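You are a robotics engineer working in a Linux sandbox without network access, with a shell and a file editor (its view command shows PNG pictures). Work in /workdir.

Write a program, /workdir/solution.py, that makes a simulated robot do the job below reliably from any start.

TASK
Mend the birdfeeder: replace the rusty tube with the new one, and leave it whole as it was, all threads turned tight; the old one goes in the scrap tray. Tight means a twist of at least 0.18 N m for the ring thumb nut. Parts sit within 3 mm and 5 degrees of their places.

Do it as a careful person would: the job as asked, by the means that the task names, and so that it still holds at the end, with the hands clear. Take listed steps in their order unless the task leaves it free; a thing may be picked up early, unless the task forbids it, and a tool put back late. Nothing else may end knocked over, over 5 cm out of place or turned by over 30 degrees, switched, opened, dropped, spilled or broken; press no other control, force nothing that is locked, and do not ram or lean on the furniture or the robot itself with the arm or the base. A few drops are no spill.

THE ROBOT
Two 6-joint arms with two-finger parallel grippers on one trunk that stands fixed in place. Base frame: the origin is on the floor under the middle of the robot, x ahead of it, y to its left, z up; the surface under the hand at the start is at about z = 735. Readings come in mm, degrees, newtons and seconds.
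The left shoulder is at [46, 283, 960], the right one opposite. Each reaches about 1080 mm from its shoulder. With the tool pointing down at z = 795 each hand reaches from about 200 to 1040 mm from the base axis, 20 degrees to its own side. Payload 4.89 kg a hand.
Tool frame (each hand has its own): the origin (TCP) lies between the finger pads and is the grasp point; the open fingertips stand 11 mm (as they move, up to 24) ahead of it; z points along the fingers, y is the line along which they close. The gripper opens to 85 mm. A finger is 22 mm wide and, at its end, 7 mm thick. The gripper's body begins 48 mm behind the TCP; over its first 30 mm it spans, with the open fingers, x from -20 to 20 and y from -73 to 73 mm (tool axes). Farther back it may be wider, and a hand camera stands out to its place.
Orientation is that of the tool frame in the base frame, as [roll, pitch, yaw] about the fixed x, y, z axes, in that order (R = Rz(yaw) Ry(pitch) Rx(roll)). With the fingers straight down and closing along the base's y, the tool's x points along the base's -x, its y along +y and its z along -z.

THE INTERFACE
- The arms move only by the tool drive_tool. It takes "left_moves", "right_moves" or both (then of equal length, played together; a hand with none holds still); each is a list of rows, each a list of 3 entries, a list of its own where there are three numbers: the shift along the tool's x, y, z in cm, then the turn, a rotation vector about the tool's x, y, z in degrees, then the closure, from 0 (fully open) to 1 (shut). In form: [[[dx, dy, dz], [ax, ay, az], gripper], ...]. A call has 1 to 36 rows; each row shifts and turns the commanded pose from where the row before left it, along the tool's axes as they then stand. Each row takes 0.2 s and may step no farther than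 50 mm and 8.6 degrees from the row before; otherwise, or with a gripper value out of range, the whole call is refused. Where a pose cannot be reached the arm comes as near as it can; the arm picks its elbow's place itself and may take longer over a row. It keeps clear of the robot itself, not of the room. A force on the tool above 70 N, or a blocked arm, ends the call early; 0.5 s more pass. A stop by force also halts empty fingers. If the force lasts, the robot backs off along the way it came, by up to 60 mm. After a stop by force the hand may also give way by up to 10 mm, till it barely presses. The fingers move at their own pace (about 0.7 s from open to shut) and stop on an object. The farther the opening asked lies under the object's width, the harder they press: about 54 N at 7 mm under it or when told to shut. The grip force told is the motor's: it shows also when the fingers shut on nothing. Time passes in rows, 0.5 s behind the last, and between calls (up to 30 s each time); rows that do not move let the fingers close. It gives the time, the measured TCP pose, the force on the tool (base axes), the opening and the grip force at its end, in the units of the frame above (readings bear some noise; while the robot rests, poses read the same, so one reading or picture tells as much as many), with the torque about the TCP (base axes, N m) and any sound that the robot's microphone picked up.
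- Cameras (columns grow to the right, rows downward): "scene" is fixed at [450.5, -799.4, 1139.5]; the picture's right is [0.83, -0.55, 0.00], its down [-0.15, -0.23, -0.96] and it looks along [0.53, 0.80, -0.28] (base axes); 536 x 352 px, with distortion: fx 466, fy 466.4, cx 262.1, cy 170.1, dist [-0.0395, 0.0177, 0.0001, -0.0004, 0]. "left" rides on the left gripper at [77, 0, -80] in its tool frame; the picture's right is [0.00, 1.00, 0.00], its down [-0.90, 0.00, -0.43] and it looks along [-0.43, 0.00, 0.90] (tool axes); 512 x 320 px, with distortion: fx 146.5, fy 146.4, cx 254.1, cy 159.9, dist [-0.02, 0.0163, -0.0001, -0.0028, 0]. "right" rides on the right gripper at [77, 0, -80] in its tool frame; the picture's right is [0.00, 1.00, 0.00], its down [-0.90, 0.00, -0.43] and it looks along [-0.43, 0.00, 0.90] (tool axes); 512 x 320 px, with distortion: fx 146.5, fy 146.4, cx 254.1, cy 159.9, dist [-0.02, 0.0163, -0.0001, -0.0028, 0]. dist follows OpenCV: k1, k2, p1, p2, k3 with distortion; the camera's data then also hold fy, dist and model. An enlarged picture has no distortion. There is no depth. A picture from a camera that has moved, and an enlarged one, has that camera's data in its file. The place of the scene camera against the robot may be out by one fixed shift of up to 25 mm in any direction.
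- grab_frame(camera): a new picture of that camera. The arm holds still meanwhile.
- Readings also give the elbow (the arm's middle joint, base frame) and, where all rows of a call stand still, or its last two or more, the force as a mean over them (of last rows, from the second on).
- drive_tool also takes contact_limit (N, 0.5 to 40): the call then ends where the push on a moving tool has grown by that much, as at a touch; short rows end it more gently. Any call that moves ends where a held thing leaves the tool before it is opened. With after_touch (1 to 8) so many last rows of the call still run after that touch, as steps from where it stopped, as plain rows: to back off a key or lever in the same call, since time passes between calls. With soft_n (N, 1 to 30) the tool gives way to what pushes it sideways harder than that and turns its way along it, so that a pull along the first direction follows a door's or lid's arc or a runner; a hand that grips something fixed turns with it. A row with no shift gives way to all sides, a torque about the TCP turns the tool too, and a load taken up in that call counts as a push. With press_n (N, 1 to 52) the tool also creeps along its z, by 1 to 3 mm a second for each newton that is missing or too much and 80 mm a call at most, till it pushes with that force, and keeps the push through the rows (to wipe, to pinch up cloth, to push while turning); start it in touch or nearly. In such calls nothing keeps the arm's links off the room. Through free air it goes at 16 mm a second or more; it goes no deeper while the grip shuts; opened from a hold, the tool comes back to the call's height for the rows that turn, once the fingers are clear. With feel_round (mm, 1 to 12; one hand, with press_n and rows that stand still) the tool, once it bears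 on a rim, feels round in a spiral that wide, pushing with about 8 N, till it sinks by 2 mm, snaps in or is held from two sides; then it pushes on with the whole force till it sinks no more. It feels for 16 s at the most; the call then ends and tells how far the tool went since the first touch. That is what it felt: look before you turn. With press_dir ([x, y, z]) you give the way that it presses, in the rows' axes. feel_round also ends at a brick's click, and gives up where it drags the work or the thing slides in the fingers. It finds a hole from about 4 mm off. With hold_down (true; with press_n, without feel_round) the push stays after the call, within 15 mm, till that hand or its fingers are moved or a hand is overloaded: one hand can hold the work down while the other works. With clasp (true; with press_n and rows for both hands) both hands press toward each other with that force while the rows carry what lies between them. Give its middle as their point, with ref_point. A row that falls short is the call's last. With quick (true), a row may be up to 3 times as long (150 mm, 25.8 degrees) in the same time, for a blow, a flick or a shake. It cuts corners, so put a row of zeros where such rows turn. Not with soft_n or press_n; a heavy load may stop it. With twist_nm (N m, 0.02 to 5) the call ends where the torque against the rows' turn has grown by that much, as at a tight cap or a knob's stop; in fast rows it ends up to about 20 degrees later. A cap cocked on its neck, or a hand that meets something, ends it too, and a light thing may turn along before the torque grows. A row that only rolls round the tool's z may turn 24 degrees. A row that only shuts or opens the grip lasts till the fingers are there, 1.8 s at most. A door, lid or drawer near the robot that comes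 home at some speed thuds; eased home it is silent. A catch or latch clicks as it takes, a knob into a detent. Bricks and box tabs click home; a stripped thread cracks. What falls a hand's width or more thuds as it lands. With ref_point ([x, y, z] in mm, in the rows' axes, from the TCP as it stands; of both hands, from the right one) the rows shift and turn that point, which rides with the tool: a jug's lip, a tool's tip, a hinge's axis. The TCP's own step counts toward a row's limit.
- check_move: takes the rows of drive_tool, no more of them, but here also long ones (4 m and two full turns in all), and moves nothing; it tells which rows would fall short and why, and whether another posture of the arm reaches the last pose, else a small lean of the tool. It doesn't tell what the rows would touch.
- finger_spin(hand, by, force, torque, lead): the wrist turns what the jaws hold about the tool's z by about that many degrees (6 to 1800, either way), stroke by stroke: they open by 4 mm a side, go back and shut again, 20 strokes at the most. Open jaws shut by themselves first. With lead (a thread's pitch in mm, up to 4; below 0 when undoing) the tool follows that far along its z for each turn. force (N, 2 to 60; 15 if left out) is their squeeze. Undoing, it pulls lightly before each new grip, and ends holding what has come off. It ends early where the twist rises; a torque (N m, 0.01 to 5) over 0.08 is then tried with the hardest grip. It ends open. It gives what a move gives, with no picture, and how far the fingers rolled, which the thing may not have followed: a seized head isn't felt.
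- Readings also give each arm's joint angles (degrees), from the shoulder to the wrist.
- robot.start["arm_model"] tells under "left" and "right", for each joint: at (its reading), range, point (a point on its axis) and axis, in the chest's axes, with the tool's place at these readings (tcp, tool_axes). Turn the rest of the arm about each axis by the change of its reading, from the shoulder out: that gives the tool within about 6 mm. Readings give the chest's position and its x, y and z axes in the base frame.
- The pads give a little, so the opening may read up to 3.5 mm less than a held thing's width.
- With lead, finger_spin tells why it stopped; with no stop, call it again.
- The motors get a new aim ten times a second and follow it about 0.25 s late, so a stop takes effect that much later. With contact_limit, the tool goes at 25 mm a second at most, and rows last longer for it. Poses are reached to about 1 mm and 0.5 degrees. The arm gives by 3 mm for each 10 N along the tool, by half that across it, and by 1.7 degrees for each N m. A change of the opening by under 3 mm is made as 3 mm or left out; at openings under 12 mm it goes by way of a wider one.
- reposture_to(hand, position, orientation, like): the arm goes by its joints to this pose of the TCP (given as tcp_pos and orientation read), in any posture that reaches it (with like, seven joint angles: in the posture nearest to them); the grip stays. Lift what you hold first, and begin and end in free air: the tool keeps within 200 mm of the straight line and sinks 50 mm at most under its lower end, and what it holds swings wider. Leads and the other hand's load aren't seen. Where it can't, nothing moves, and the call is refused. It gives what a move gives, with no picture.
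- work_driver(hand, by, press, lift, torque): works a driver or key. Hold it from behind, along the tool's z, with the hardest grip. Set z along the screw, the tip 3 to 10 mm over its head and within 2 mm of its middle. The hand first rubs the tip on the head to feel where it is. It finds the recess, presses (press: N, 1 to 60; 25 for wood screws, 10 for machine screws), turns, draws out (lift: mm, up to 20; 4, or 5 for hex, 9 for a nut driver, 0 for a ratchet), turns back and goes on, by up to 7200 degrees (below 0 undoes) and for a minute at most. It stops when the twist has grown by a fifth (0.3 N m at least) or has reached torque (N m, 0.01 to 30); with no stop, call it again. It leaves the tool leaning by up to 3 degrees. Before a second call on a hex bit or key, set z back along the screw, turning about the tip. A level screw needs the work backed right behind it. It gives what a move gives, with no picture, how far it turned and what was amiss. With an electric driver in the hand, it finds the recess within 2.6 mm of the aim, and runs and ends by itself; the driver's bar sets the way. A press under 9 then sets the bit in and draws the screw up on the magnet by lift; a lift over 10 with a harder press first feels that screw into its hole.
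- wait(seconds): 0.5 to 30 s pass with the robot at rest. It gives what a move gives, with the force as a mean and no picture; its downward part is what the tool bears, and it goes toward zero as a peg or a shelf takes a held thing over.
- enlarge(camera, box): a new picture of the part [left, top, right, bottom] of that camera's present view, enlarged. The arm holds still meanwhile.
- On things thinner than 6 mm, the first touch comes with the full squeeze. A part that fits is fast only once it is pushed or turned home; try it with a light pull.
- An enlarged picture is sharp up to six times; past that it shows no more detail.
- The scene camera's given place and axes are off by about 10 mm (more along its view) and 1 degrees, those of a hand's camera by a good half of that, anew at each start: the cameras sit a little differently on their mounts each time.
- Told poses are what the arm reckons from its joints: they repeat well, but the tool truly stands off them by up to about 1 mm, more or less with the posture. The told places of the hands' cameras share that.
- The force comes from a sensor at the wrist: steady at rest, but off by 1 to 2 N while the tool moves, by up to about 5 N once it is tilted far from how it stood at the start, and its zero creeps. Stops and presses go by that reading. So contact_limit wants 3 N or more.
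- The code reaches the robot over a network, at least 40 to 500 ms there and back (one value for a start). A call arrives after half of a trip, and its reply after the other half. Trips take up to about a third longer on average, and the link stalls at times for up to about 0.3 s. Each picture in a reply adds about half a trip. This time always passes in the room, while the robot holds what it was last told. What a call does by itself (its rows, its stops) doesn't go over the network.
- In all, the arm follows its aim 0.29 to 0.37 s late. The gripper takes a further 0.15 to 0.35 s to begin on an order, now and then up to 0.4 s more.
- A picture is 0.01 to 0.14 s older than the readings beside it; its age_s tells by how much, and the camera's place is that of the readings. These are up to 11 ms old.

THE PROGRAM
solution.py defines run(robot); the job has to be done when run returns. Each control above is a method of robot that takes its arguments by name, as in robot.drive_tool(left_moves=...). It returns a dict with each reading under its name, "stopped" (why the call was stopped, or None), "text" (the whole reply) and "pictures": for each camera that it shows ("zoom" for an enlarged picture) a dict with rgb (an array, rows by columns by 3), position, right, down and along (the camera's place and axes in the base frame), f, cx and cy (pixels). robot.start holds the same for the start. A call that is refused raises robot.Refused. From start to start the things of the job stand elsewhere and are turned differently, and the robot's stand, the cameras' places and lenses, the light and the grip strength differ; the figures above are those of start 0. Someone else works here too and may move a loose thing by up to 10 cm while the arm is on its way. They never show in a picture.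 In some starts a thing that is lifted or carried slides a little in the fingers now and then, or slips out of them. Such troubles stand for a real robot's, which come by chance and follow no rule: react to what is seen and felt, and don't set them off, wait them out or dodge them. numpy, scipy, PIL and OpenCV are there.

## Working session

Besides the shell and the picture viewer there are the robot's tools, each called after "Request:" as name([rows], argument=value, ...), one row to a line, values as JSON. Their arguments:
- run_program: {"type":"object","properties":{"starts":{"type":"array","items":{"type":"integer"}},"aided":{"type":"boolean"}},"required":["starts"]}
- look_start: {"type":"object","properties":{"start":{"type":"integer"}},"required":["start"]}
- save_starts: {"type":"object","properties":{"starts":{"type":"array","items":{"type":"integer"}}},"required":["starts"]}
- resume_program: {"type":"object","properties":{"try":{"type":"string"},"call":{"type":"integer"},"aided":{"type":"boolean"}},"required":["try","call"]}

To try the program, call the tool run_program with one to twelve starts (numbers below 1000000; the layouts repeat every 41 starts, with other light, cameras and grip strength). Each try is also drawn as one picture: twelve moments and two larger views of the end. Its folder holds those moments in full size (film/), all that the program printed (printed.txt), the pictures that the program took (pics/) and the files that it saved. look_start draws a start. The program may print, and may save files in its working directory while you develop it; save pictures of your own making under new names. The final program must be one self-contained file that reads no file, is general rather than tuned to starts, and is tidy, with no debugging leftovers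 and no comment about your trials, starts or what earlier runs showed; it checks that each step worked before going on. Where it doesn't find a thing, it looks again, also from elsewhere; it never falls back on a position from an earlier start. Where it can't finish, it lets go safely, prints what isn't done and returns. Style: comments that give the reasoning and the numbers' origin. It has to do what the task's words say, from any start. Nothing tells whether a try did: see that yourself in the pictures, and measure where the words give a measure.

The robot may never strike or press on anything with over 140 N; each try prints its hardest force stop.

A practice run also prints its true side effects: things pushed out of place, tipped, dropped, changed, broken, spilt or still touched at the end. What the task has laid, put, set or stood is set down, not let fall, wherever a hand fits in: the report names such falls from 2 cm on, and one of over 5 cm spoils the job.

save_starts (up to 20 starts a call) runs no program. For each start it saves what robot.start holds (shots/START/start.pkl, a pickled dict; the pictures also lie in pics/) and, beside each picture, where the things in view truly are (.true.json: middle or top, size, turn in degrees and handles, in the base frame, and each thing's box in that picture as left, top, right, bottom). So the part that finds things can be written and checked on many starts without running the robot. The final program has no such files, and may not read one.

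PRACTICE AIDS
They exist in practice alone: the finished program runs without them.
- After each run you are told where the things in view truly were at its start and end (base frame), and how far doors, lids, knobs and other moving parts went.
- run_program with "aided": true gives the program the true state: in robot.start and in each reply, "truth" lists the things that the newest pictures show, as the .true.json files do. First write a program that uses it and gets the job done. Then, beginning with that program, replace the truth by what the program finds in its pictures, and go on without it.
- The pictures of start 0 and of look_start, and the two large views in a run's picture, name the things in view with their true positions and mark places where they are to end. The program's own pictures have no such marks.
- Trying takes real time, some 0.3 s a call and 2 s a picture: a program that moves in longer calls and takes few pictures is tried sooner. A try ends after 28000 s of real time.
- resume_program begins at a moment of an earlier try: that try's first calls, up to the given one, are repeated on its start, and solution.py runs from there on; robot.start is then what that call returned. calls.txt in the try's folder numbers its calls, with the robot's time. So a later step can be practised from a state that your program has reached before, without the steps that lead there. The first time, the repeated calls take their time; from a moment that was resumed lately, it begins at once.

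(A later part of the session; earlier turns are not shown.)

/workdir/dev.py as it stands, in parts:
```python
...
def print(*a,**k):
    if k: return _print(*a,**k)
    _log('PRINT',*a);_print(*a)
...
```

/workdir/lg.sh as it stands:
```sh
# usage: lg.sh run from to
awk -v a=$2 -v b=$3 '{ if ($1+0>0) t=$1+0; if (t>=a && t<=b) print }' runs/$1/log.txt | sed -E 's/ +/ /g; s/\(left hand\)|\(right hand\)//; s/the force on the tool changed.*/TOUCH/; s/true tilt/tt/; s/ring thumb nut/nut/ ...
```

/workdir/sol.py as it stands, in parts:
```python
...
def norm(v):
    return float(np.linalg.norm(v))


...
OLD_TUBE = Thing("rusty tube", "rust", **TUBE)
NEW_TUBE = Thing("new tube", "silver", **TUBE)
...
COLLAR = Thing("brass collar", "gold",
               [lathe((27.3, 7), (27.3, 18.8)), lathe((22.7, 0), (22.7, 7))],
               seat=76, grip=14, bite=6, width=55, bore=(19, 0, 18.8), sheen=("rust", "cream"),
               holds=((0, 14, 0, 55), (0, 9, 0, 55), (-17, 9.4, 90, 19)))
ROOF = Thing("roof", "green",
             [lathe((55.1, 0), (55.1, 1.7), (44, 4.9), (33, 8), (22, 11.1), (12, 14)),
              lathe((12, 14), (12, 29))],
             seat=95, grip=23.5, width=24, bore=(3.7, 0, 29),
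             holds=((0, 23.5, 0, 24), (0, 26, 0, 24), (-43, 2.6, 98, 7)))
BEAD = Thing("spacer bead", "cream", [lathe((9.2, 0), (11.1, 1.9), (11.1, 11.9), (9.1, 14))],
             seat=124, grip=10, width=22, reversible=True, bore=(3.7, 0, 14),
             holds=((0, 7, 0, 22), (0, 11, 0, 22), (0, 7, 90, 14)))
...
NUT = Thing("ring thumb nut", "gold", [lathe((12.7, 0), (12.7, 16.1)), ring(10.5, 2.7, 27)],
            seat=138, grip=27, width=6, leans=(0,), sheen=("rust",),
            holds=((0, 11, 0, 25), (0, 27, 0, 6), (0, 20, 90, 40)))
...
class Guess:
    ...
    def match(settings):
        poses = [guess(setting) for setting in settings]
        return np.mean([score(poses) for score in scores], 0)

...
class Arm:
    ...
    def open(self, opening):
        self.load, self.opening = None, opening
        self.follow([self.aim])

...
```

```bash
cd /workdir && for f in runs/01[3-9]_*/log.txt runs/020_*/log.txt; do python - $f <<'E'
import sys,re
f=sys.argv[1];seq=[];th=None
for l in open(f):
    m=re.search(r'see_load<centre<put_on (.*?) \[',l)
    if m: th=m[1].split()[-1]
    if 'probe<lower<put_on' in l: seq.append(th+('T' if 'force on the tool' in l else '-'))
    if re.search(r'^\s*[\d.]+ . put_on<',l): seq.append('FEEL')
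    if 'threaded<screw_on' in l: seq.append('thr'+('+' if 'force on the tool' in l else '-'))
    if 'PRINT Trying' in l: seq.append('|')
s=' '.join(seq)
s=s.replace('tube- tube- tubeT','tube').replace('tube- tubeT','tube')
print(f.split('/')[1],s)
E
done
```

```text
013_start0 
013_start1 tube collarT roofT beadT nutT thr+ thr-
013_start2 tube collarT roofT beadT nutT thr+ thr-
015_start0 tube collarT roofT beadT nutT thr+ thr-
015_start1 | tube collarT roofT beadT nutT thr+ thr-
015_start10 | tube collarT roofT beadT nutT thr+ thr-
015_start11 | tube collarT roofT beadT nutT thr+ thr-
015_start12 tube- | collarT roofT beadT nutT thr+ thr-
015_start17 tube collarT roofT beadT nutT thr+ thr-
015_start25 tube collarT roofT beadT nutT thr+ thr-
015_start3 tube collarT roofT beadT nutT thr+ thr-
015_start31 | tube | | | | | | | | | | collarT roofT beadT nutT thr+ thr-
015_start37 | tube
015_start5 | | tube collarT roofT beadT | | | | | nutT thr+ thr-
015_start8 | tube collarT roofT beadT nutT thr+ thr-
016_start0 tube collarT roofT beadT nutT thr+
016_start13 |
016_start17 tube collarT roofT beadT nutT thr+
016_start2 | tube collarT | | | | | | | | | | | | | | | | | | | | | | | | | | | | | | | | | |
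016_start31 tube collarT roofT beadT nutT nutT thr+
016_start37 | tube collarT roofT beadT nutT thr+
016_start4 | | tube collarT roofT beadT nutT thr+
016_start5 | tube collarT roofT beadT
016_start6 tube collarT | roofT beadT | nutT thr+
016_start7 tube |
016_start8 tube collarT roofT | beadT nutT thr+
016_start9 | tube collarT roofT |
017_start1 |
017_start13 | | tube collarT roofT | beadT nutT thr+
017_start2 | | tube collarT
018_start1 | | tube | collarT roofT beadT | | nutT thr+
018_start10 | | | collarT roofT | beadT nutT thr+
018_start11 | | tube |
018_start12 | | tube collarT FEEL | | | roofT |
018_start2 | tube collarT
018_start3 | | tube collarT | roofT | beadT nutT thr+
018_start5 tube collarT roofT beadT nutT thr+
018_start7 | tube | | collarT roofT beadT | nutT thr+
019_start11 | | tube | collarT roofT beadT nutT thr+
019_start12 | | tube collarT | | | | | | | roofT | | tube collarT roofT beadT nutT thr+
019_start14 | | tube collarT roofT beadT nutT thr+
019_start16 | | | tube collarT roofT | beadT nutT thr+
019_start18 | | | tube collarT roofT | beadT | nutT thr+
019_start19 | | | tube FEEL collarT | | roofT | beadT | nutT thr+
019_start2 | tube collarT | | | | | | roofT beadT | nutT thr+
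019_start20 | tube | collarT | roofT beadT | nutT thr+
020_start21 tube collarT roofT beadT nutT thr+
020_start23 tube collarT roofT beadT nutT thr+
020_start24 tube collarT FEEL roofT beadT FEEL nutT thr+
020_start26 tube collarT roofT beadT nutT thr+
020_start27 tube collarT roofT beadT nutT thr+
020_start28 tube collarT roofT beadT nutT thr+
020_start29 tube collarT roofT beadT nutT thr+
020_start30 | tube collarT | roofT beadT nutT thr+
020_start32 | tube collarT roofT beadT | nutT thr+
020_start33 tube collarT roofT beadT nutT thr+
020_start34 | | tube collarT | roofT beadT nutT thr+
020_start35 | tube collarT FEEL collarT roofT beadT nutT thr- nut- nut- | | | nutT thr+
```

```bash
cd /workdir && python - <<'E'
import re,glob,math,collections
from sol import *
TH={t.name:t for t in (COLLAR,ROOF,BEAD,NUT,OLD_TUBE,NEW_TUBE)}
cnt=collections.Counter()
for f in sorted(glob.glob('runs/01[5-9]_*/log.txt')+glob.glob('runs/020_*/log.txt')):
    rows=[]
    for l in open(f):
        m=re.match(r'\s*FIT v(\d+)\+0 (see_load<\S+) (.*?) \[(.*?)\] tilt (\S+) yaw (\S+) match (\S+) err \[(.*?)\] true tilt (\S+)',l)
        if m: rows.append(m)
    for a,b in zip(rows[::2],rows[1::2]):
        if a[1]!=b[1]: continue
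        th=TH[a[3]];ea,eb=(np.array(x[8].split(),float) for x in (a,b))
        if norm(ea)>40: continue
        ta,tb,tt=float(a[5]),float(b[5]),float(a[9]);tt=min(tt,180-tt) if th.reversible else tt
        shows=math.radians(abs(ta-tb))*th.size>1.5
        chosen=shows and float(b[7])>float(a[7])+0.05
        cnt[th.name,a[2].split('<')[1]]+=1
        if (chosen or abs(ta-tt)>2.5) and ta<3: print(f.split('/')[1],a[1],a[2],th.name,'slid',ta,a[7],ea,'turned',tb,b[7],eb,'true',tt,'CHOSEN' if chosen else '')
print(cnt)
E
```

```text
015_start0 60 see_load<centre<put_on new tube slid 0.1 0.52 [-2.1 -2.2  2.5] turned 2.5 0.64 [6.1 2.2 1.2] true 0.0 CHOSEN
015_start0 62 see_load<centre<put_on new tube slid 0.1 0.61 [4.7 0.8 2.3] turned 8.7 0.72 [15.   5.8  0.5] true 3.0 CHOSEN
015_start0 64 see_load<centre<put_on new tube slid 0.1 0.53 [13.6  5.3 -2.6] turned 7.3 0.58 [10.   3.4  0.4] true 11.0 
015_start0 66 see_load<centre<put_on new tube slid 0.2 0.68 [6.4 1.8 1.2] turned 1.5 0.72 [6.3 2.1 0.5] true 4.0 
015_start0 68 see_load<centre<put_on new tube slid 0.3 0.66 [5.3 1.3 1.1] turned 0.6 0.67 [5.9 1.5 0.6] true 4.0 
015_start1 66 see_load<set_down<scrap rusty tube slid 0.1 0.98 [1.1 0.4 0.8] turned 3.6 1.00 [ 0.9  0.4 -0.1] true 3.0 
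015_start31 67 see_load<centre<put_on new tube slid 0.1 0.68 [-2.5 -1.   0.5] turned 5.5 0.80 [1.3 0.6 2.3] true 0.0 CHOSEN
015_start31 69 see_load<centre<put_on new tube slid 0.3 0.69 [1.  0.9 1.9] turned 0.4 0.69 [1.2 1.  1.9] true 6.0 
015_start31 71 see_load<centre<put_on new tube slid 0.2 0.76 [1.5 1.2 2.4] turned 3.3 0.80 [-5.9 -1.2  2. ] true 6.0 
015_start37 42 see_load<set_down<park ring thumb nut slid 0.2 0.58 [ 1.8  0.6 -1.9] turned 5.5 0.66 [ 4.9  2.2 -6.3] true 0.0 CHOSEN
015_start8 72 see_load<centre<put_on new tube slid 0.1 0.75 [ -1.4  -1.1 -11.7] turned 7.6 0.82 [  2.2   0.2 -17. ] true 0.0 CHOSEN
015_start8 76 see_load<centre<put_on new tube slid 0.2 0.59 [  6.    1.8 -23.3] turned 5.7 0.76 [ 12.    3.9 -16.9] true 7.0 CHOSEN
015_start8 78 see_load<centre<put_on new tube slid 0.2 0.66 [ 15.2   4.9 -15.9] turned 1.7 0.69 [ 16.3   5.5 -15.7] true 13.0 
016_start31 91 see_load<centre<put_on ring thumb nut slid 0.1 0.87 [-1.3  1.1 -0.5] turned 5.4 0.97 [ 0.3 -2.   3.5] true 0.0 CHOSEN
016_start31 93 see_load<centre<put_on ring thumb nut slid 0.1 1.00 [ 0.2 -2.1  4. ] turned 0.1 1.00 [ 0.2 -2.2  4.2] true 6.0 
016_start8 98 see_load<centre<put_on ring thumb nut slid 0.1 0.97 [-0.2 -1.4  2. ] turned 2.1 1.00 [-0.5 -2.6  3.4] true 3.0 
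017_start1 37 see_load<set_down<park ring thumb nut slid 0.1 0.96 [ 1.9 -0.6 -1.3] turned 3.6 0.98 [-0.5 -0.2  1.9] true 4.0 
017_start13 54 see_load<set_down<scrap rusty tube slid 0.1 0.24 [ 6.3 -4.7  2.8] turned 15.3 0.54 [ 5.1 -3.6  5.2] true 37.0 CHOSEN
017_start13 55 see_load<set_down<scrap rusty tube slid 0.0 0.48 [ 0.8 -0.2  6.6] turned 8.8 0.53 [ 1.6 -0.5  3.5] true 22.0 
018_start1 52 see_load<set_down<park roof slid 0.2 1.00 [0.7 4.9 2. ] turned 5.7 1.00 [-0.4 -1.   0.1] true 5.0 
020_start30 60 see_load<set_down<scrap rusty tube slid 0.1 0.98 [-1.5  0.4 -0. ] turned 3.3 0.98 [-1.8  0.4 -0.8] true 3.0 
020_start30 77 see_load<centre<put_on brass collar slid 0.2 0.54 [-5.1 -0.5  8.1] turned 25.8 0.68 [ 1.   0.4 -1.9] true 2.0 CHOSEN
Counter({('new tube', 'centre'): 110, ('ring thumb nut', 'set_down'): 64, ('rusty tube', 'set_down'): 55, ('spacer bead', 'set_down'): 54, ('brass collar', 'set_down'): 54, ('roof', 'set_down'): 52, ('brass collar', 'centre'): 51, ('roof', 'centre'): 46, ('ring thumb nut', 'centre'): 45, ('spacer bead', 'centre'): 43, ('new tube', 'set_down'): 2})
```

```bash
cd /workdir && grep -n PRINT runs/020_start34/log.txt; sh lg.sh 020_start34 440 600 | cut -c1-190
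```

```text
174:PRINT Trying again: the roof slipped from the fingers.
226:PRINT Trying again: the new tube is not where it was.
290:PRINT Trying again: the brass collar is not seen on its seat.
453:PRINT Done: the feeder is whole with its new tube, and the rusty one is in the tray.
 440.3 l travel<hover<scan n11 [704.2 95.2 1045.1] [179.7 -0.2 164.1] F [-0.2 0.2 0.4] Mz 0.01 w 76.8 0.1 j 0.2 
 443.9 l travel<hover<examine n11 [774.2 281.4 1044.9] [-172.2 25.8 119.6] F [0.8 -0.3 0.9] Mz -0.01 w 76.3 0.0 j -70.3 
 447.7 l travel<hover<examine n12 [634. 177.6 1044.9] [-179.9 32.2 169.5] F [-0.3 -0.3 0. ] Mz 0.07 w 76.3 0.1 j -0.1 
 451.2 l travel<hover<examine n11 [725.5 29.2 1045. ] [172.8 26.1 -139.6] F [-0.7 -1. -0.3] Mz 0.01 w 76.8 0.1 j 70.1 
 454.0 l travel<hover<examine n7 [692.8 166.2 1044.9] [-168.5 19.1 -158.7] F [0.2 -0.9 0.4] Mz 0.08 w 76.3 0.1 j 29.9 
 FIT v67+3 examine<find<recover new tube [776. 144. 735.] tilt 0.0 yaw 0 match 0.69 err [2. 1. 0.] tt 0 yaw -108.0 #59
 457.3 l travel<take<step n6 [746.6 152.1 912.3] [-179.8 34.9 165. ] F [-0.4 -0.7 0.9] Mz 0.1 w 76.3 0.0 j -4.3 
 FIT v71+0 see<moved<take new tube [775.6 143.4 735. ] tilt 0.0 yaw 0 match 0.86 err [1.6 0.4 0. ] tt 0 yaw -108.0 #60
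 459.4 l move<take<step n3 [746.3 151.4 834.9] [-179.7 34.9 165.2] F [-0.3 -1.4 0.6] Mz 0.14 w 76.3 0.0 j -4.1 
 FIT v72+0 see<moved<take new tube [775.4 143.2 735. ] tilt 0.0 yaw 0 match 1.19 err [1.4 0.2 0. ] tt 0 yaw -108.0 #61
 461.3 l move<settle<take n1 [746.3 151.5 835. ] [179.7 34.9 164.8] F [0. -0.9 0.7] Mz 0.1 w 76.3 0.0 j -4.2 
 464.0 l probe<take<step n9 [771. 144.5 798.2] [179.7 34.9 164.8] F [-0.8 -0.7 0.8] Mz 0.12 w 76.3 0.1 j -4.0 
 FIT v73+0 see<moved<take new tube [775.6 143.6 735. ] tilt 0.0 yaw 0 match 0.91 err [1.6 0.6 0. ] tt 0 yaw -108.0 #62
 467.2 l close<take<step n1 [770.9 144.4 798.6] [179.9 34.9 164.9] F [-0.2 -0.9 0.3] Mz 0.1 w 53.9 44.9 j -4.0 
 470.3 l move<rise<take n11 [771.7 144.2 957.1] [179.9 34.9 164.9] F [0.1 -0.4 -0.3] Mz 0.05 w 53.9 44.7 j -4.0 
 473.2 l travel<put_on<step n6 [746. -46.8 956.8] [179.9 34.7 155. ] F [0. -0.6 0.1] Mz 0.08 w 53.9 44.3 j 0.0 
 FIT v74+0 see_dish<centre<put_on dish [750.9 -49.2 735. ] tilt 0.0 yaw 0 match 0.99 err [0.9 0.8] tt 0 yaw -90.0 #63
 FIT v75+0 see_load<centre<put_on new tube [749.1 -47.8 894.2] tilt 0.2 yaw -10 match 0.90 err [0.2 1.1 1.2] tt 0 yaw -118.0 #64
 FIT v75+0 see_load<centre<put_on new tube [749. -47.7 894.2] tilt 0.5 yaw -10 match 0.90 err [0.3 1.1 1.2] tt 0 yaw -118.0 #65
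 476.9 l move<settle<centre n1 [747.7 -48.4 956.5] [179.9 34.8 155. ] F [-0.1 -0.2 0. ] Mz 0.04 w 53.9 44.7 j 0.1 
 483.1 l probe<lower<put_on n26 [746.9 -48.4 825.6] [179.9 34.8 155. ] F [-0.1 0. 0.5] Mz 0.05 w 53.9 44.4 j 0.1 
 FIT v76+0 see_dish<centre<put_on dish [750.8 -49.6 735. ] tilt 0.0 yaw 0 match 0.98 err [0.8 0.4] tt 0 yaw -90.0 #66
 FIT v77+0 see_load<centre<put_on new tube [750.5 -49.7 763.1] tilt 0.1 yaw -10 match 0.96 err [0.6 0.2 1.1] tt 0 yaw -118.0 #67
 FIT v77+0 see_load<centre<put_on new tube [750.1 -49.5 763.1] tilt 0.7 yaw -10 match 0.99 err [0.5 0.2 1.1] tt 0 yaw -118.0 #68
 485.9 l move<settle<centre n1 [747.1 -48.3 824.4] [179.9 34.7 155. ] F [0. -0.5 0.4] Mz 0.08 w 53.9 45.0 j 0.1 
 488.9 l probe<lower<put_on n12 [746.3 -48.1 809.4] [179.9 34.8 155. ] F [0.1 -0.2 1.6] Mz 0.04 w 53.9 44.8 j 0.1 row 10 : TOUCH
 490.4 l open<release<seat n1 [746.3 -48.1 809.4] [179.9 34.8 155. ] F [0.3 -0.4 0.9] Mz 0.05 w 76.3 0.0 j 0.1 
 492.0 l move<withdraw<put_on n3 [723.1 -37.1 846.8] [179.9 34.8 155. ] F [0.3 -0.7 0.2] Mz 0.07 w 76.8 0.0 j 0.1 
 FIT v78+0 see_dish<check_seat<put_on dish [750.7 -49.2 735. ] tilt 0.0 yaw 0 match 0.79 err [0.7 0.8] tt 0 yaw -90.0 #69
 FIT v79+0 check_seat<put_on<step new tube [750.4 -49.5 746.4] tilt 0.0 yaw -10 match 1.09 err [0.4 0.5 0.4] tt 0 yaw -118.0 #70
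 494.8 l move<rise<travel n2 [722.5 -36.9 910.9] [179.9 34.7 155. ] F [-0.2 -0.4 0.2] Mz 0.08 w 76.3 0.1 j 0.1 
 497.3 l travel<take<step n7 [526. -137.9 908.1] [-179.8 0.4 139.8] F [0.4 0.1 0.2] Mz 0.02 w 76.3 0.1 j -0.8 
 FIT v80+0 see<moved<take collar [526.1 -138. 735. ] tilt 0.0 yaw -10 match 0.89 err [1.1 -0. 0.4] tt 0 yaw -100.0 #71
 499.5 l move<take<step n4 [526.2 -138.3 777.6] [-179.7 0.1 140.3] F [-0.3 -0.2 0.3] Mz 0.02 w 76.8 0.1 j -0.3 
 FIT v81+0 see<moved<take collar [525.8 -137.6 735. ] tilt 0.0 yaw -10 match 0.99 err [0.8 0.4 0.4] tt 0 yaw -100.0 #72
 501.1 l move<settle<take n1 [525.3 -138. 778. ] [179.8 0. 139.8] F [0.2 0.3 0.3] Mz 0.03 w 76.8 0.1 j -0.6 
 502.6 l probe<take<step n3 [526.3 -138.1 762.7] [179.8 -0.1 139.8] F [0.5 0.1 0.2] Mz 0.02 w 76.3 0.0 j -0.6 
 FIT v82+0 see<moved<take collar [526. -137.7 735. ] tilt 0.0 yaw -10 match 0.94 err [1. 0.3 0.4] tt 0 yaw -100.0 #73
 505.3 l close<take<step n1 [526.5 -137.4 763. ] [180. 0.1 140. ] F [0. -0.1 0.1] Mz 0.02 w 54.5 44.1 j -0.5 
 508.4 l move<rise<take n11 [525.9 -137.3 921.3] [180. 0. 140.] F [0.5 -0.3 -1.4] Mz 0.01 w 54.5 44.9 j -0.5 
 511.5 l travel<put_on<step n7 [750.5 -49.6 922.1] [-179.8 0. 159.9] F [0.1 0. -0.9] Mz 0.0 w 54.5 44.6 j 4.8 
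 FIT v83+0 see_dish<centre<put_on dish [751.1 -49.2 735. ] tilt 0.0 yaw 0 match 0.80 err [1.1 0.8] tt 0 yaw -90.0 #74
 FIT v84+0 see_load<centre<put_on collar [750.4 -49.2 893.9] tilt 0.2 yaw 10 match 0.78 err [0.5 0.8 -0.7] tt 0 yaw -79.0 #75
 FIT v84+0 see_load<centre<put_on collar [750.4 -49.1 894. ] tilt 0.2 yaw 10 match 0.77 err [0.4 0.9 -0.6] tt 0 yaw -79.0 #76
 514.5 l move<settle<centre n1 [751.4 -49.5 921.7] [-179.8 0. 159.9] F [0. 0.1 -0.7] Mz 0.02 w 54.5 44.4 j 4.8 
 521.4 l probe<lower<put_on n31 [751.3 -49.4 839.1] [-180. 0.1 159.9] F [0.1 -0.5 0.6] Mz 0.02 w 54.5 44.1 j 4.9 row 30 : TOUCH
 522.8 l open<release<seat n1 [751.3 -49.4 839. ] [-180. 0.1 159.9] F [0.2 -0.4 0.2] Mz 0.02 w 76.3 0.0 j 4.9 
 524.3 l move<withdraw<put_on n3 [751.3 -49.1 884.4] [-180. 0.1 159.9] F [0.1 0.3 -0.1] Mz 0.01 w 76.3 0.1 j 4.9 
 FIT v85+0 see_dish<check_seat<put_on dish [751.1 -49.3 735. ] tilt 0.0 yaw 0 match 0.91 err [1.1 0.7] tt 0 yaw -90.0 #77
 FIT v86+0 check_seat<put_on<step collar [750.8 -48.1 813.7] tilt 0.0 yaw 10 match 0.69 err [-0.2 1.9 3.1] tt 0 yaw -79.0 #78
PRINT Trying again: the collar is not seen on its seat.
 526.9 l move<withdraw<let_go n3 [750.9 -48.8 929.2] [-180. 0.1 159.9] F [0.4 -0.3 -0.3] Mz 0.01 w 76.3 0.0 j 4.9 
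 530.1 l travel<hover<examine n12 [755.3 63.9 1045.4] [-174. 26.4 101.5] F [1.4 0.4 0.6] Mz -0.07 w 76.3 0.1 j -70.0 
 533.7 l travel<hover<examine n11 [623.8 9.1 1044.8] [-180. 32.1 155.3] F [0.1 -0.8 0.7] Mz 0.09 w 76.3 0.0 j 0.4 
 537.3 l travel<hover<examine n11 [572.3 -81.8 1044.5] [-162.3 35.3 -140.8] F [-0.6 -1.1 0.6] Mz 0.11 w 76.3 0.1 j 70.0 
 541.2 l travel<hover<examine n12 [751.3 -49.2 1044.5] [180. 0.1 -64.8] F [0.7 0.1 -0.1] Mz 0.02 w 76.3 0.1 j 140.2 
 FIT v87+3 examine<find<recover collar [751.5 -48.5 811. ] tilt 0.0 yaw 0 match 0.82 err [0.5 1.5 0.4] tt 0 yaw -79.0 #79
 FIT v87+3 fit_fallen<examine<find collar [751.9 -48.2 835.2] tilt 177.6 yaw -8 match 0.82 err [0.6 1.6 5.8] tt 0 yaw -79.0 #80
 FIT v87+3 fit_fallen<examine<find collar [751.9 -48.5 810.4] tilt 1.9 yaw -8 match 0.81 err [0.6 1.5 -0.2] tt 0 yaw -79.0 #81
 FIT v87+3 fit_fallen<examine<find collar [751.9 -48.5 810.5] tilt 2.2 yaw -99 match 0.81 err [0.6 1.5 -0.1] tt 0 yaw -79.0 #82
 FIT v87+3 fit_fallen<examine<find collar [751.9 -48. 835.1] tilt 177.2 yaw -99 match 0.81 err [0.6 1.7 5.7] tt 0 yaw -79.0 #83
 FIT v87+3 fit_fallen<examine<find collar [752. -48.6 810.4] tilt 2.1 yaw -58 match 0.82 err [0.6 1.4 -0.2] tt 0 yaw -79.0 #84
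 FIT v87+3 fit_fallen<examine<find collar [751.8 -47.8 835.1] tilt 176.8 yaw -59 match 0.82 err [0.5 1.7 5.7] tt 0 yaw -79.0 #85
 FIT v87+3 fit_fallen<examine<find collar [751.9 -48.5 810.5] tilt 1.6 yaw 87 match 0.85 err [0.7 1.4 -0.1] tt 0 yaw -79.0 #86
 FIT v87+3 fit_fallen<examine<find collar [751.9 -48. 835.1] tilt 177.3 yaw 87 match 0.80 err [0.6 1.7 5.7] tt 0 yaw -79.0 #87
 FIT v87+3 fit_fallen<examine<find collar [751.8 -48. 835.1] tilt 177.4 yaw 128 match 0.80 err [0.5 1.7 5.7] tt 0 yaw -79.0 #88
 FIT v87+3 fit_fallen<examine<find collar [751.9 -48.6 810.5] tilt 1.7 yaw 129 match 0.84 err [0.7 1.4 -0.1] tt 0 yaw -79.0 #89
 551.2 l travel<take<step n20 [561.9 77.9 915.3] [179.8 0. 165. ] F [0.2 -0.2 0.5] Mz 0.03 w 46.4 0.1 j 6.6 
 FIT v91+0 see<moved<take roof [561.4 77.7 735. ] tilt 0.0 yaw 0 match 1.00 err [1.4 0.7 -0.5] tt 0 yaw -72.0 #90
 553.4 l move<take<step n4 [562. 77.6 795.7] [179.8 -0.1 165. ] F [0. -0.1 0.6] Mz 0.01 w 46.4 0.1 j 6.7 
 FIT v92+0 see<moved<take roof [561.4 77.8 735. ] tilt 0.0 yaw 0 match 0.99 err [1.4 0.8 -0.5] tt 0 yaw -72.0 #91
 555.0 l move<settle<take n1 [561.9 77.8 795.7] [179.8 -0.1 165. ] F [0.1 0. 0.3] Mz 0.01 w 46.4 0.0 j 6.7 
 557.0 l probe<take<step n5 [561.7 78. 773.4] [-179.7 0.3 165.1] F [0.3 0. 0.3] Mz 0.01 w 46.4 0.0 j 6.5 
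 FIT v93+0 see<moved<take roof [561.4 77.7 735. ] tilt 0.0 yaw 0 match 1.00 err [1.4 0.7 -0.5] tt 0 yaw -72.0 #92
 559.2 l close<take<step n1 [561.6 77.6 774.9] [-179.8 0.3 165. ] F [0.2 -0.5 1.6] Mz -0.02 w 22.9 44.8 j 6.5 
 562.3 l move<rise<take n11 [561.3 78. 933.5] [-179.7 0.3 165.1] F [-0.1 -0.5 -1.3] Mz 0.0 w 22.9 44.7 j 6.5 
 564.7 l travel<put_on<step n7 [751.1 -49.4 933.1] [-179.9 0.2 155. ] F [1. -0.1 -1.2] Mz 0.01 w 22.9 45.2 j 0.0 
 FIT v94+0 see_dish<centre<put_on dish [751.2 -49.3 735. ] tilt 0.0 yaw 0 match 0.56 err [1.2 0.7] tt 0 yaw -90.0 #93
 FIT v95+0 see_load<centre<put_on roof [750.7 -48.5 893.9] tilt 0.1 yaw -10 match 0.81 err [0.8 0.5 0.4] tt 0 yaw -80.0 #94
 FIT v95+0 see_load<centre<put_on roof [750.7 -48.5 893.9] tilt 0.2 yaw -10 match 0.81 err [0.8 0.5 0.4] tt 0 yaw -80.0 #95
 566.8 l move<settle<centre n1 [750.6 -50.3 932.8] [-180. 0.4 155.1] F [0.4 0.2 -1. ] Mz 0.01 w 22.9 44.6 j 0.1 
 572.3 l probe<lower<put_on n26 [751.7 -50.1 870. ] [-179.9 0.4 155.1] F [0.1 -0.2 0.9] Mz 0.02 w 22.9 45.2 j 0.0 row 23 : TOUCH
 574.1 l open<release<seat n1 [751.7 -50.1 870. ] [-179.9 0.4 155.1] F [0.2 -0.2 0.4] Mz 0.02 w 45.2 0.0 j 0.0 
 575.5 l move<withdraw<put_on n3 [751.7 -50.2 914.5] [-179.9 0.4 155.1] F [0.4 -0.3 -0.5] Mz 0.01 w 45.2 0.0 j 0.0 
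 FIT v96+0 see_dish<check_seat<put_on dish [751. -49.2 735. ] tilt 0.0 yaw 0 match 0.63 err [1. 0.8] tt 0 yaw -90.0 #96
 FIT v97+0 check_seat<put_on<step roof [751.5 -49.4 830.1] tilt 0.0 yaw -10 match 0.73 err [0.5 0.6 0.6] tt 0 yaw -80.0 #97
 578.5 l travel<take<step n5 [621.2 -126.5 914.7] [179.9 -0.1 149.9] F [0.4 -0.4 -0.4] Mz 0.02 w 45.2 0.1 j 4.3 
 FIT v98+0 see<moved<take bead [622. -126.2 735. ] tilt 0.0 yaw 0 match 1.00 err [1. 0.8 0. ] tt 0 yaw -89.0 #98
 580.7 l move<take<step n4 [622.1 -125.5 780.6] [-180. -0.2 149.9] F [0.1 0. 0.5] Mz 0.01 w 45.2 0.0 j 4.2 
 FIT v99+0 see<moved<take bead [622.2 -126.2 735. ] tilt 0.0 yaw 0 match 1.00 err [1.2 0.8 0. ] tt 0 yaw -89.0 #99
 582.4 l move<settle<take n1 [621.8 -126.4 780.7] [-180. -0.2 149.9] F [0.4 -0.1 0.4] Mz 0.02 w 45.2 0.0 j 4.3 
 584.1 l probe<take<step n4 [622. -126.5 760.9] [179.9 0.2 149.9] F [0.1 -0.9 0.1] Mz 0.03 w 45.2 0.1 j 4.3 
 FIT v100+0 see<moved<take bead [622.2 -126.7 735. ] tilt 0.0 yaw 0 match 1.00 err [1.2 0.3 0. ] tt 0 yaw -89.0 #100
 586.9 l close<take<step n1 [622. -126.5 760.4] [179.9 0.2 150.3] F [-0.1 -0.3 0.3] Mz 0.04 w 21.2 44.8 j 4.7 
 590.0 l move<rise<take n11 [621.6 -126.2 919.5] [179.9 0.2 150.3] F [0.5 0. -0.3] Mz 0.02 w 21.2 44.3 j 4.7 
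 591.9 l travel<put_on<step n5 [750.8 -48.6 919.5] [180. 0.5 160.2] F [0.1 -0.2 0.1] Mz 0.01 w 21.2 44.8 j 5.1 
 FIT v101+0 see_dish<centre<put_on dish [751.1 -49.1 735. ] tilt 0.0 yaw 0 match 0.72 err [1.1 0.9] tt 0 yaw -90.0 #101
 FIT v102+0 see_load<centre<put_on bead [750.7 -48. 895.1] tilt 0.3 yaw 10 match 0.98 err [0.7 1. 0.1] tt 0 yaw -76.0 #102
 FIT v102+0 see_load<centre<put_on bead [751. -48.1 894.9] tilt 1.7 yaw 10 match 1.00 err [0.8 1. -0.1] tt 0 yaw -76.0 #103
 594.2 l move<settle<centre n1 [751.1 -50.1 918.4] [-180. 0. 160.1] F [0.2 -0.2 0. ] Mz 0.01 w 21.2 45.0 j 5.1 
 598.8 l probe<lower<put_on n20 [751.3 -49.3 883.6] [-180. 0. 160.1] F [0.6 -0.2 1. ] Mz 0.03 w 21.2 44.7 j 5.1 row 19 : TOUCH
```

```bash
cd /workdir && sh lg.sh 020_start34 600 760 | cut -c1-170
```

```text
 600.4 l open<release<seat n1 [751.3 -49.3 883.7] [-180. 0. 160.1] F [0.4 -0.1 0.6] Mz 0.02 w 42.9 0.1 j 5.1 
 601.9 l move<withdraw<put_on n3 [751.2 -49.1 928.4] [-180. 0. 160.1] F [0.1 0. -0.3] Mz -0.01 w 42.9 0.0 j 5.1 
 FIT v103+0 see_dish<check_seat<put_on dish [751.2 -49.3 735. ] tilt 0.0 yaw 0 match 0.65 err [1.2 0.7] tt 0 yaw -90.0 #104
 FIT v104+0 check_seat<put_on<step bead [751.4 -48.6 859.1] tilt 0.0 yaw 10 match 1.00 err [1.4 0.4 0.1] tt 0 yaw -76.0 #105
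 604.8 l travel<take<step n5 [585.7 -52.7 914.6] [179.9 0.6 149. ] F [1. 0.1 -0.3] Mz 0.01 w 40.0 0.0 j 0.1 
 FIT v105+0 see<moved<take nut [585.8 -52.7 735. ] tilt 0.0 yaw 150 match 0.96 err [0.8 1.3 0.1] tt 0 yaw 150.0 #106
 606.9 l move<take<step n4 [585.7 -53. 808.4] [-179.9 -0.2 150.1] F [0. 0.1 0.2] Mz 0.01 w 40.0 0.1 j 1.1 
 FIT v106+0 see<moved<take nut [585.9 -52.7 735. ] tilt 0.0 yaw 149 match 0.99 err [0.9 1.3 0.1] tt 0 yaw 150.0 #107
 608.6 l move<settle<take n1 [585.5 -53. 807.4] [-179.9 -0.2 149.6] F [0.3 0.2 -0.3] Mz 0.01 w 40.0 0.1 j 0.6 
 610.6 l probe<take<step n6 [585.6 -52.3 778.1] [-179.9 -0.2 149.6] F [0.4 -0.2 0.1] Mz 0.02 w 40.0 0.0 j 0.6 
 FIT v107+0 see<moved<take nut [586. -52.9 735. ] tilt 0.0 yaw 149 match 0.98 err [1. 1.1 0.1] tt 0 yaw 150.0 #108
 613.0 l close<take<step n1 [585.6 -52.3 778.2] [-179.9 -0.2 149.6] F [0.1 -0.1 0.5] Mz 0.02 w 6.1 44.2 j 0.6 
 616.1 l move<rise<take n11 [585.7 -52.9 936.8] [-179.9 -0.2 149.6] F [0.7 -0.3 -0.6] Mz 0.02 w 6.1 43.4 j 0.6 
 620.1 l travel<put_on<step n15 [750.9 -50.3 936. ] [-180. 0. -100.1] F [-0.2 0.2 -1.1] Mz 0.01 w 6.1 43.8 j 105.0 
 FIT v108+0 see_dish<centre<put_on dish [751.2 -49. 735. ] tilt 0.0 yaw 0 match 0.65 err [1.2 1. ] tt 0 yaw -90.0 #109
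 FIT v109+0 see_load<centre<put_on nut [751.2 -48.5 892.2] tilt 0.2 yaw -100 match 0.90 err [0.2 1.4 -0.7] tt 0 yaw -100.0 #110
 FIT v109+0 see_load<centre<put_on nut [751.1 -50.4 897. ] tilt 4.8 yaw -100 match 0.93 err [-0.2 -2.1 4. ] tt 0 yaw -100.0 #111
 622.3 l move<settle<centre n1 [751. -50. 937.] [180. 0. -100.2] F [-0.3 0.2 -0.9] Mz 0.01 w 6.1 43.7 j 104.8 
 624.6 l probe<lower<put_on n10 [750.5 -50. 924.2] [179.9 -0.2 -100.2] F [-2. 2.8 -2.9] Mz 0.01 w 6.1 43.6 j 104.7 row 8 : TOUCH
 628.0 l twist<screw_on<put_on n10 [749.9 -49.7 924. ] [-180. 0.1 -153.1] F [4.1 -1.4 -6.5] Mz 0.04 w 6.1 44.0 j 51.9 
 630.9 l twist<screw_on<put_on n10 [750. -49.2 923.7] [-180. 0.1 153.9] F [-0.7 -3.9 -6. ] Mz 0.03 w 6.1 43.7 j -1.1 
 633.7 l twist<screw_on<put_on n10 [750.5 -48.2 923.5] [179.9 -0.1 101.1] F [-0.4 -1.6 -7.3] Mz 0.02 w 6.1 44.1 j -54.0 
 637.4 l twist<screw_on<put_on n10 [752.7 -47.2 923.1] [179.9 0. 48.4] F [-1.1 0.5 -8.7] Mz 0.03 w 6.1 44.2 j -106.9 
 640.7 l twist<screw_on<put_on n10 [754.4 -49.6 923.1] [179.9 -0.2 -4.5] F [3.3 -1. -9.9] Mz 0.03 w 6.1 43.9 j -159.6 
 642.3 l probe<threaded<screw_on n5 [754.8 -49.8 922.9] [179.9 -0.1 -4.5] F [3.4 -1.4 -5.9] Mz 0.01 w 6.1 44.0 j -159.7 row 4 : TOUCH
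 644.4 l open<release<seat n1 [754.8 -49.8 923. ] [179.9 -0.1 -4.5] F [0.7 -0.3 0.1] Mz 0.01 w 40.0 0.1 j -159.7 
 646.9 l regrip<screw_on<put_on n8 [753.8 -49.7 923.1] [179.9 0.2 175.5] F [0.1 -0.3 0.1] Mz 0.02 w 40.0 0.2 j 20.5 
 FIT v110+0 see_dish<regrip<screw_on dish [755. -49. 735.] tilt 0.0 yaw 0 match 0.69 err [1. 1.] tt 0 yaw -97.0 #112
 FIT v110+0 regrip<screw_on<put_on nut [755. -49. 879.5] tilt 0.0 yaw 175 match 0.96 err [1. 1. -0.4] tt 0 yaw -5.0 #113
 648.5 l move<settle<regrip n1 [754.3 -48.8 923.3] [179.9 0.2 175.3] F [1. -0.3 0. ] Mz 0.02 w 40.0 0.1 j 20.1 
 649.5 l move<settle<regrip n1 [754.3 -48.5 922.2] [179.9 0.2 175.3] F [0.7 -0.2 0.3] Mz 0.02 w 40.0 0.0 j 20.1 
 650.6 l move<settle<regrip n1 [754.3 -48.5 922.2] [179.9 0.2 175.3] F [0.6 -0.1 0.3] Mz 0.02 w 40.0 0.1 j 20.1 
 652.4 l close<regrip<screw_on n1 [754.1 -49.6 922.2] [-179.9 0.2 175.3] F [0.7 -2.7 -0.2] Mz 0.02 w 6.1 43.7 j 20.1 
 654.0 l twist<screw_on<put_on n4 [754.4 -49.4 921.8] [-180. 0. 115.1] F [-2.8 2.8 0.4] Mz 0.04 w 6.1 43.5 j -40.0 
 655.8 l twist<screw_on<put_on n4 [754.6 -49.4 921.6] [179.9 0. 55.2] F [4. -1.7 -0.1] Mz 0.05 w 6.1 44.3 j -99.9 
 657.5 l twist<screw_on<put_on n4 [754.8 -49.8 921.3] [180. 0. -4.8] F [0.4 -0.4 0.1] Mz 0.03 w 6.1 43.4 j -159.9 
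 659.1 l open<release<seat n1 [754.8 -49.8 921.3] [-180. 0. -4.7] F [0. 0. 0.1] Mz 0.01 w 40.0 0.0 j -159.9 
 661.6 l regrip<screw_on<put_on n8 [755. -49.7 921.5] [-179.9 0. 175.4] F [0.6 -0.7 -0.1] Mz 0.0 w 40.0 0.1 j 20.3 
 FIT v111+0 see_dish<regrip<screw_on dish [755.3 -49.1 735. ] tilt 0.0 yaw 0 match 0.69 err [1.3 0.9] tt 0 yaw -97.0 #114
 FIT v111+0 regrip<screw_on<put_on nut [755.3 -49.1 878.6] tilt 0.0 yaw 175 match 0.96 err [1.3 0.9 -0.3] tt 0 yaw 175.0 #115
 663.2 l move<settle<regrip n1 [755. -49.6 921.5] [-179.9 0. 175.2] F [0.5 -0.7 0. ] Mz 0.0 w 40.0 0.1 j 20.0 
 664.9 l close<regrip<screw_on n1 [755. -49.8 921.4] [-179.9 0. 175.2] F [0.5 -1.1 0. ] Mz 0.0 w 6.1 44.1 j 20.0 
 666.9 l twist<screw_on<put_on n4 [754.9 -50.2 921.2] [-179.9 0. 115.1] F [-0.1 -3.1 0.2] Mz 0.03 w 6.1 43.9 j -40.0 
 668.7 l twist<screw_on<put_on n4 [754.4 -50.2 920.8] [-179.8 -0.1 55.2] F [-4.4 1.8 0.1] Mz 0.06 w 6.1 43.5 j -99.8 
 671.3 l twist<screw_on<put_on n4 [754.1 -49.7 920.4] [-179.9 0. -4.6] F [0.2 0.3 0. ] Mz 0.0 w 6.1 44.2 j -159.6 
 673.8 l open<release<seat n1 [754. -49.9 921.4] [-179.9 0. -4.5] F [0.3 0. 0. ] Mz 0.02 w 40.0 0.1 j -159.6 
 676.3 l regrip<screw_on<put_on n8 [754.2 -49.7 921.2] [180. -0.2 175.6] F [0.5 0. 0.1] Mz 0.01 w 40.0 0.0 j 20.4 
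 FIT v112+0 see_dish<regrip<screw_on dish [755.1 -48.8 735. ] tilt 0.0 yaw 0 match 0.70 err [1.1 1.2] tt 0 yaw -97.0 #116
 FIT v112+0 regrip<screw_on<put_on nut [755.1 -48.8 877.7] tilt 0.0 yaw 176 match 0.96 err [1.1 1.2 -0.2] tt 0 yaw -5.0 #117
 677.9 l move<settle<regrip n1 [755.5 -49. 921. ] [180. -0.2 175.8] F [-0.2 0.1 -0.2] Mz 0.02 w 40.0 0.0 j 20.6 
 679.6 l close<regrip<screw_on n1 [755.2 -49.7 921. ] [-179.9 -0.2 175.8] F [0.3 -2.7 0.7] Mz 0.01 w 6.1 44.2 j 20.6 
 681.3 l twist<screw_on<put_on n4 [754.9 -50.2 920.8] [-179.9 -0.3 115.3] F [-0.3 -0.6 0.2] Mz 0.04 w 6.1 44.1 j -39.8 
 683.0 l twist<screw_on<put_on n4 [754.4 -50.2 920.6] [-179.8 -0.2 55.4] F [-3.7 -2. 0.8] Mz 0.05 w 6.1 43.9 j -99.6 
 684.6 l twist<screw_on<put_on n4 [754.1 -49.8 920.3] [-179.8 -0.1 -4.9] F [-1.5 0.7 0.2] Mz -0.01 w 6.1 44.2 j -159.9 
 686.4 l open<release<seat n1 [754.2 -50.3 920.5] [179.8 0. -4.8] F [0. 0. 0.7] Mz 0.0 w 40.0 0.1 j -160.0 
 688.8 l regrip<screw_on<put_on n8 [753.7 -50.5 920.2] [179.9 -0.1 175.4] F [0.9 -0.1 0. ] Mz 0.01 w 40.0 0.1 j 20.3 
 FIT v113+0 see_dish<regrip<screw_on dish [754.9 -49. 735. ] tilt 0.0 yaw 0 match 0.70 err [0.9 1. ] tt 0 yaw -97.0 #118
 FIT v113+0 regrip<screw_on<put_on nut [754.9 -49. 876.8] tilt 0.0 yaw 175 match 0.94 err [0.9 1. -0.1] tt 0 yaw 175.0 #119
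 690.5 l move<settle<regrip n1 [755. -49.8 920.2] [-180. -0.1 175.1] F [0.7 0. 0. ] Mz 0.02 w 40.0 0.1 j 20.0 
 691.6 l move<settle<regrip n1 [755.3 -48.7 920.2] [-180. -0.1 175.1] F [0.5 -0.5 0.4] Mz 0.01 w 40.0 0.0 j 19.9 
 693.3 l close<regrip<screw_on n1 [755.2 -49.7 920.2] [-179.9 -0.1 175.1] F [0.6 -3. 0. ] Mz 0.01 w 6.1 43.9 j 19.9 
 694.9 l twist<screw_on<put_on n4 [754.8 -50.3 919.9] [-180. -0.1 115.1] F [-0.3 -0.5 0. ] Mz 0.02 w 6.1 44.0 j -39.9 
 697.0 l twist<screw_on<put_on n4 [754.3 -50.2 919.5] [-179.9 -0.1 54.8] F [-3.8 -1.5 -0.1] Mz 0.05 w 6.1 44.0 j -100.2 
 698.7 l twist<screw_on<put_on n4 [754. -49.7 919.2] [-179.9 -0.1 -4.8] F [-0.2 0.7 0.3] Mz 0.03 w 6.1 43.7 j -159.9 
 700.4 l open<release<seat n1 [753.7 -50.5 919.3] [-179.9 -0.2 -4.8] F [0.4 0.3 0.1] Mz 0.02 w 40.0 0.2 j -159.8 
 702.9 l regrip<screw_on<put_on n8 [753.7 -50.4 919.5] [179.9 0. 175.5] F [0.2 -0.2 -0.1] Mz 0.02 w 40.0 0.0 j 20.4 
 FIT v114+0 see_dish<regrip<screw_on dish [755.1 -49.2 735. ] tilt 0.0 yaw 0 match 0.70 err [1.1 0.8] tt 0 yaw -97.0 #120
 FIT v114+0 regrip<screw_on<put_on nut [755.1 -49.2 875.4] tilt 0.0 yaw 175 match 0.93 err [1.1 0.8 -0.5] tt 0 yaw -5.0 #121
 704.5 l move<settle<regrip n1 [755.1 -48.7 918.3] [179.9 0. 175.2] F [0.2 -0.1 0. ] Mz 0.02 w 40.0 0.0 j 20.0 
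 706.5 l close<regrip<screw_on n1 [755. -49.5 918.6] [-180. 0. 175.2] F [0.4 -2.7 0. ] Mz 0.01 w 6.1 43.8 j 20.0 
 708.6 l twist<screw_on<put_on n4 [754.7 -50. 918.2] [180. 0. 115.4] F [0.1 0. 0.2] Mz 0.02 w 6.1 43.6 j -39.7 
 710.3 l twist<screw_on<put_on n4 [754.3 -49.8 917.8] [180. -0.1 55.2] F [-4.1 1.6 0.7] Mz 0.06 w 6.1 43.7 j -99.9 
 711.9 l twist<screw_on<put_on n4 [754.1 -49.3 917.5] [-179.9 -0.1 -4.8] F [-0.4 0.4 -0.2] Mz 0.01 w 6.1 43.7 j -159.9 
 713.6 l open<release<seat n1 [754.1 -49.3 917.5] [-179.9 -0.1 -4.8] F [0.1 -0.1 0. ] Mz 0.02 w 40.0 0.1 j -159.8 
 716.2 l regrip<screw_on<put_on n8 [754.1 -49.3 917.8] [179.8 0. 175.4] F [0.2 0. 0.1] Mz 0.02 w 40.0 0.1 j 20.3 
 FIT v115+0 see_dish<regrip<screw_on dish [755.3 -49.1 735. ] tilt 0.0 yaw 0 match 0.70 err [1.3 0.9] tt 0 yaw -97.0 #122
 FIT v115+0 regrip<screw_on<put_on nut [755.3 -49.1 874.4] tilt 0.0 yaw 175 match 0.96 err [1.3 0.9 -0.5] tt 0 yaw 175.0 #123
 717.8 l move<settle<regrip n1 [755.4 -48.8 917.8] [179.9 0. 175.2] F [-0.1 -0.2 0.3] Mz 0.01 w 40.0 0.1 j 20.0 
 719.7 l close<regrip<screw_on n1 [755.3 -49.7 917.9] [-180. 0. 175.1] F [0. -2.9 0.2] Mz 0.02 w 6.1 43.7 j 20.0 
 723.4 l twist<screw_on<put_on n12 [754.7 -50.2 917.5] [179.9 0. 115.2] F [0.2 -0.1 0.1] Mz 0.01 w 6.1 43.7 j -39.9 
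 727.1 l twist<screw_on<put_on n12 [754.3 -50.4 917.1] [-179.9 0. 55.1] F [-3.6 1.5 -0.3] Mz 0.05 w 6.1 43.8 j -100.0 
 731.2 l twist<screw_on<put_on n12 [753.9 -50. 916.7] [-179.9 0. -4.9] F [-0.1 0.1 -1.9] Mz 0.0 w 6.1 43.9 j -160.0 
 733.5 l open<release<seat n1 [753.9 -49.7 917.6] [-179.9 0. -4.9] F [0. 0.2 -0.4] Mz 0.02 w 40.0 0.1 j -160.0 
 736.1 l regrip<screw_on<put_on n8 [754. -49.7 917.9] [179.9 0.2 175.3] F [0.3 -0.3 0.2] Mz 0.02 w 40.0 0.1 j 20.2 
 FIT v116+0 see_dish<regrip<screw_on dish [755.2 -49.2 735. ] tilt 0.0 yaw 0 match 0.70 err [1.2 0.8] tt 0 yaw -97.0 #124
 FIT v116+0 regrip<screw_on<put_on nut [755.2 -49.2 873.4] tilt 0.0 yaw 175 match 0.96 err [1.2 0.8 -0.5] tt 0 yaw -5.0 #125
 737.9 l move<settle<regrip n1 [755.1 -49.9 916.9] [179.9 0.2 175. ] F [0.1 -0.1 0.2] Mz 0.02 w 40.0 0.1 j 19.9 
 739.0 l move<settle<regrip n1 [755.4 -48.8 917. ] [179.9 0.2 175. ] F [0.3 -0.4 0.1] Mz 0.02 w 40.0 0.2 j 19.9 
 740.9 l close<regrip<screw_on n1 [755.2 -49.6 917.1] [-180. 0.2 175. ] F [1.1 -2.9 0. ] Mz 0.01 w 6.1 44.2 j 19.9 
 745.3 l twist<screw_on<put_on n11 [755.1 -50.3 916.8] [-180. 0.2 114.9] F [0.2 -0.1 0.5] Mz 0.03 w 6.1 43.7 j -40.2 
 749.1 l twist<screw_on<put_on n11 [754.2 -50.1 916.3] [-179.9 0.2 55.4] F [-0.3 -0.5 0.5] Mz -0.08 w 6.1 44.5 j -99.8 row 11 : the torque grew by the amount asked; the c
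 750.8 l open<release<seat n1 [754.2 -50.1 916.4] [-179.9 0.3 55.5] F [0.5 -0.6 0.5] Mz 0.01 w 40.0 0.0 j -99.7 
 752.1 l regrip<tighten<screw_on n2 [754.2 -50.1 916.3] [-179.9 0.3 55.5] F [0.3 -0.2 0.4] Mz 0.01 w 40.0 0.0 j -99.7 
 FIT v117+0 see_dish<regrip<tighten dish [755.2 -49.5 735. ] tilt 0.0 yaw 0 match 0.66 err [1.2 0.5] tt 0 yaw -97.0 #126
 FIT v117+0 regrip<tighten<screw_on nut [755.2 -49.5 873.4] tilt 0.0 yaw -125 match 0.96 err [1.2 0.5 0.5] tt 0 yaw -125.0 #127
 753.7 l move<settle<regrip n1 [755.5 -49.5 916.5] [-179.9 0.3 55.5] F [0.2 -0.6 0.2] Mz 0.02 w 40.0 0.0 j -99.8 
 755.5 l close<regrip<tighten n1 [755.1 -49.2 916.5] [-179.9 0.3 55.5] F [-2.1 1.1 0.5] Mz 0.02 w 6.1 44.0 j -99.8 
```

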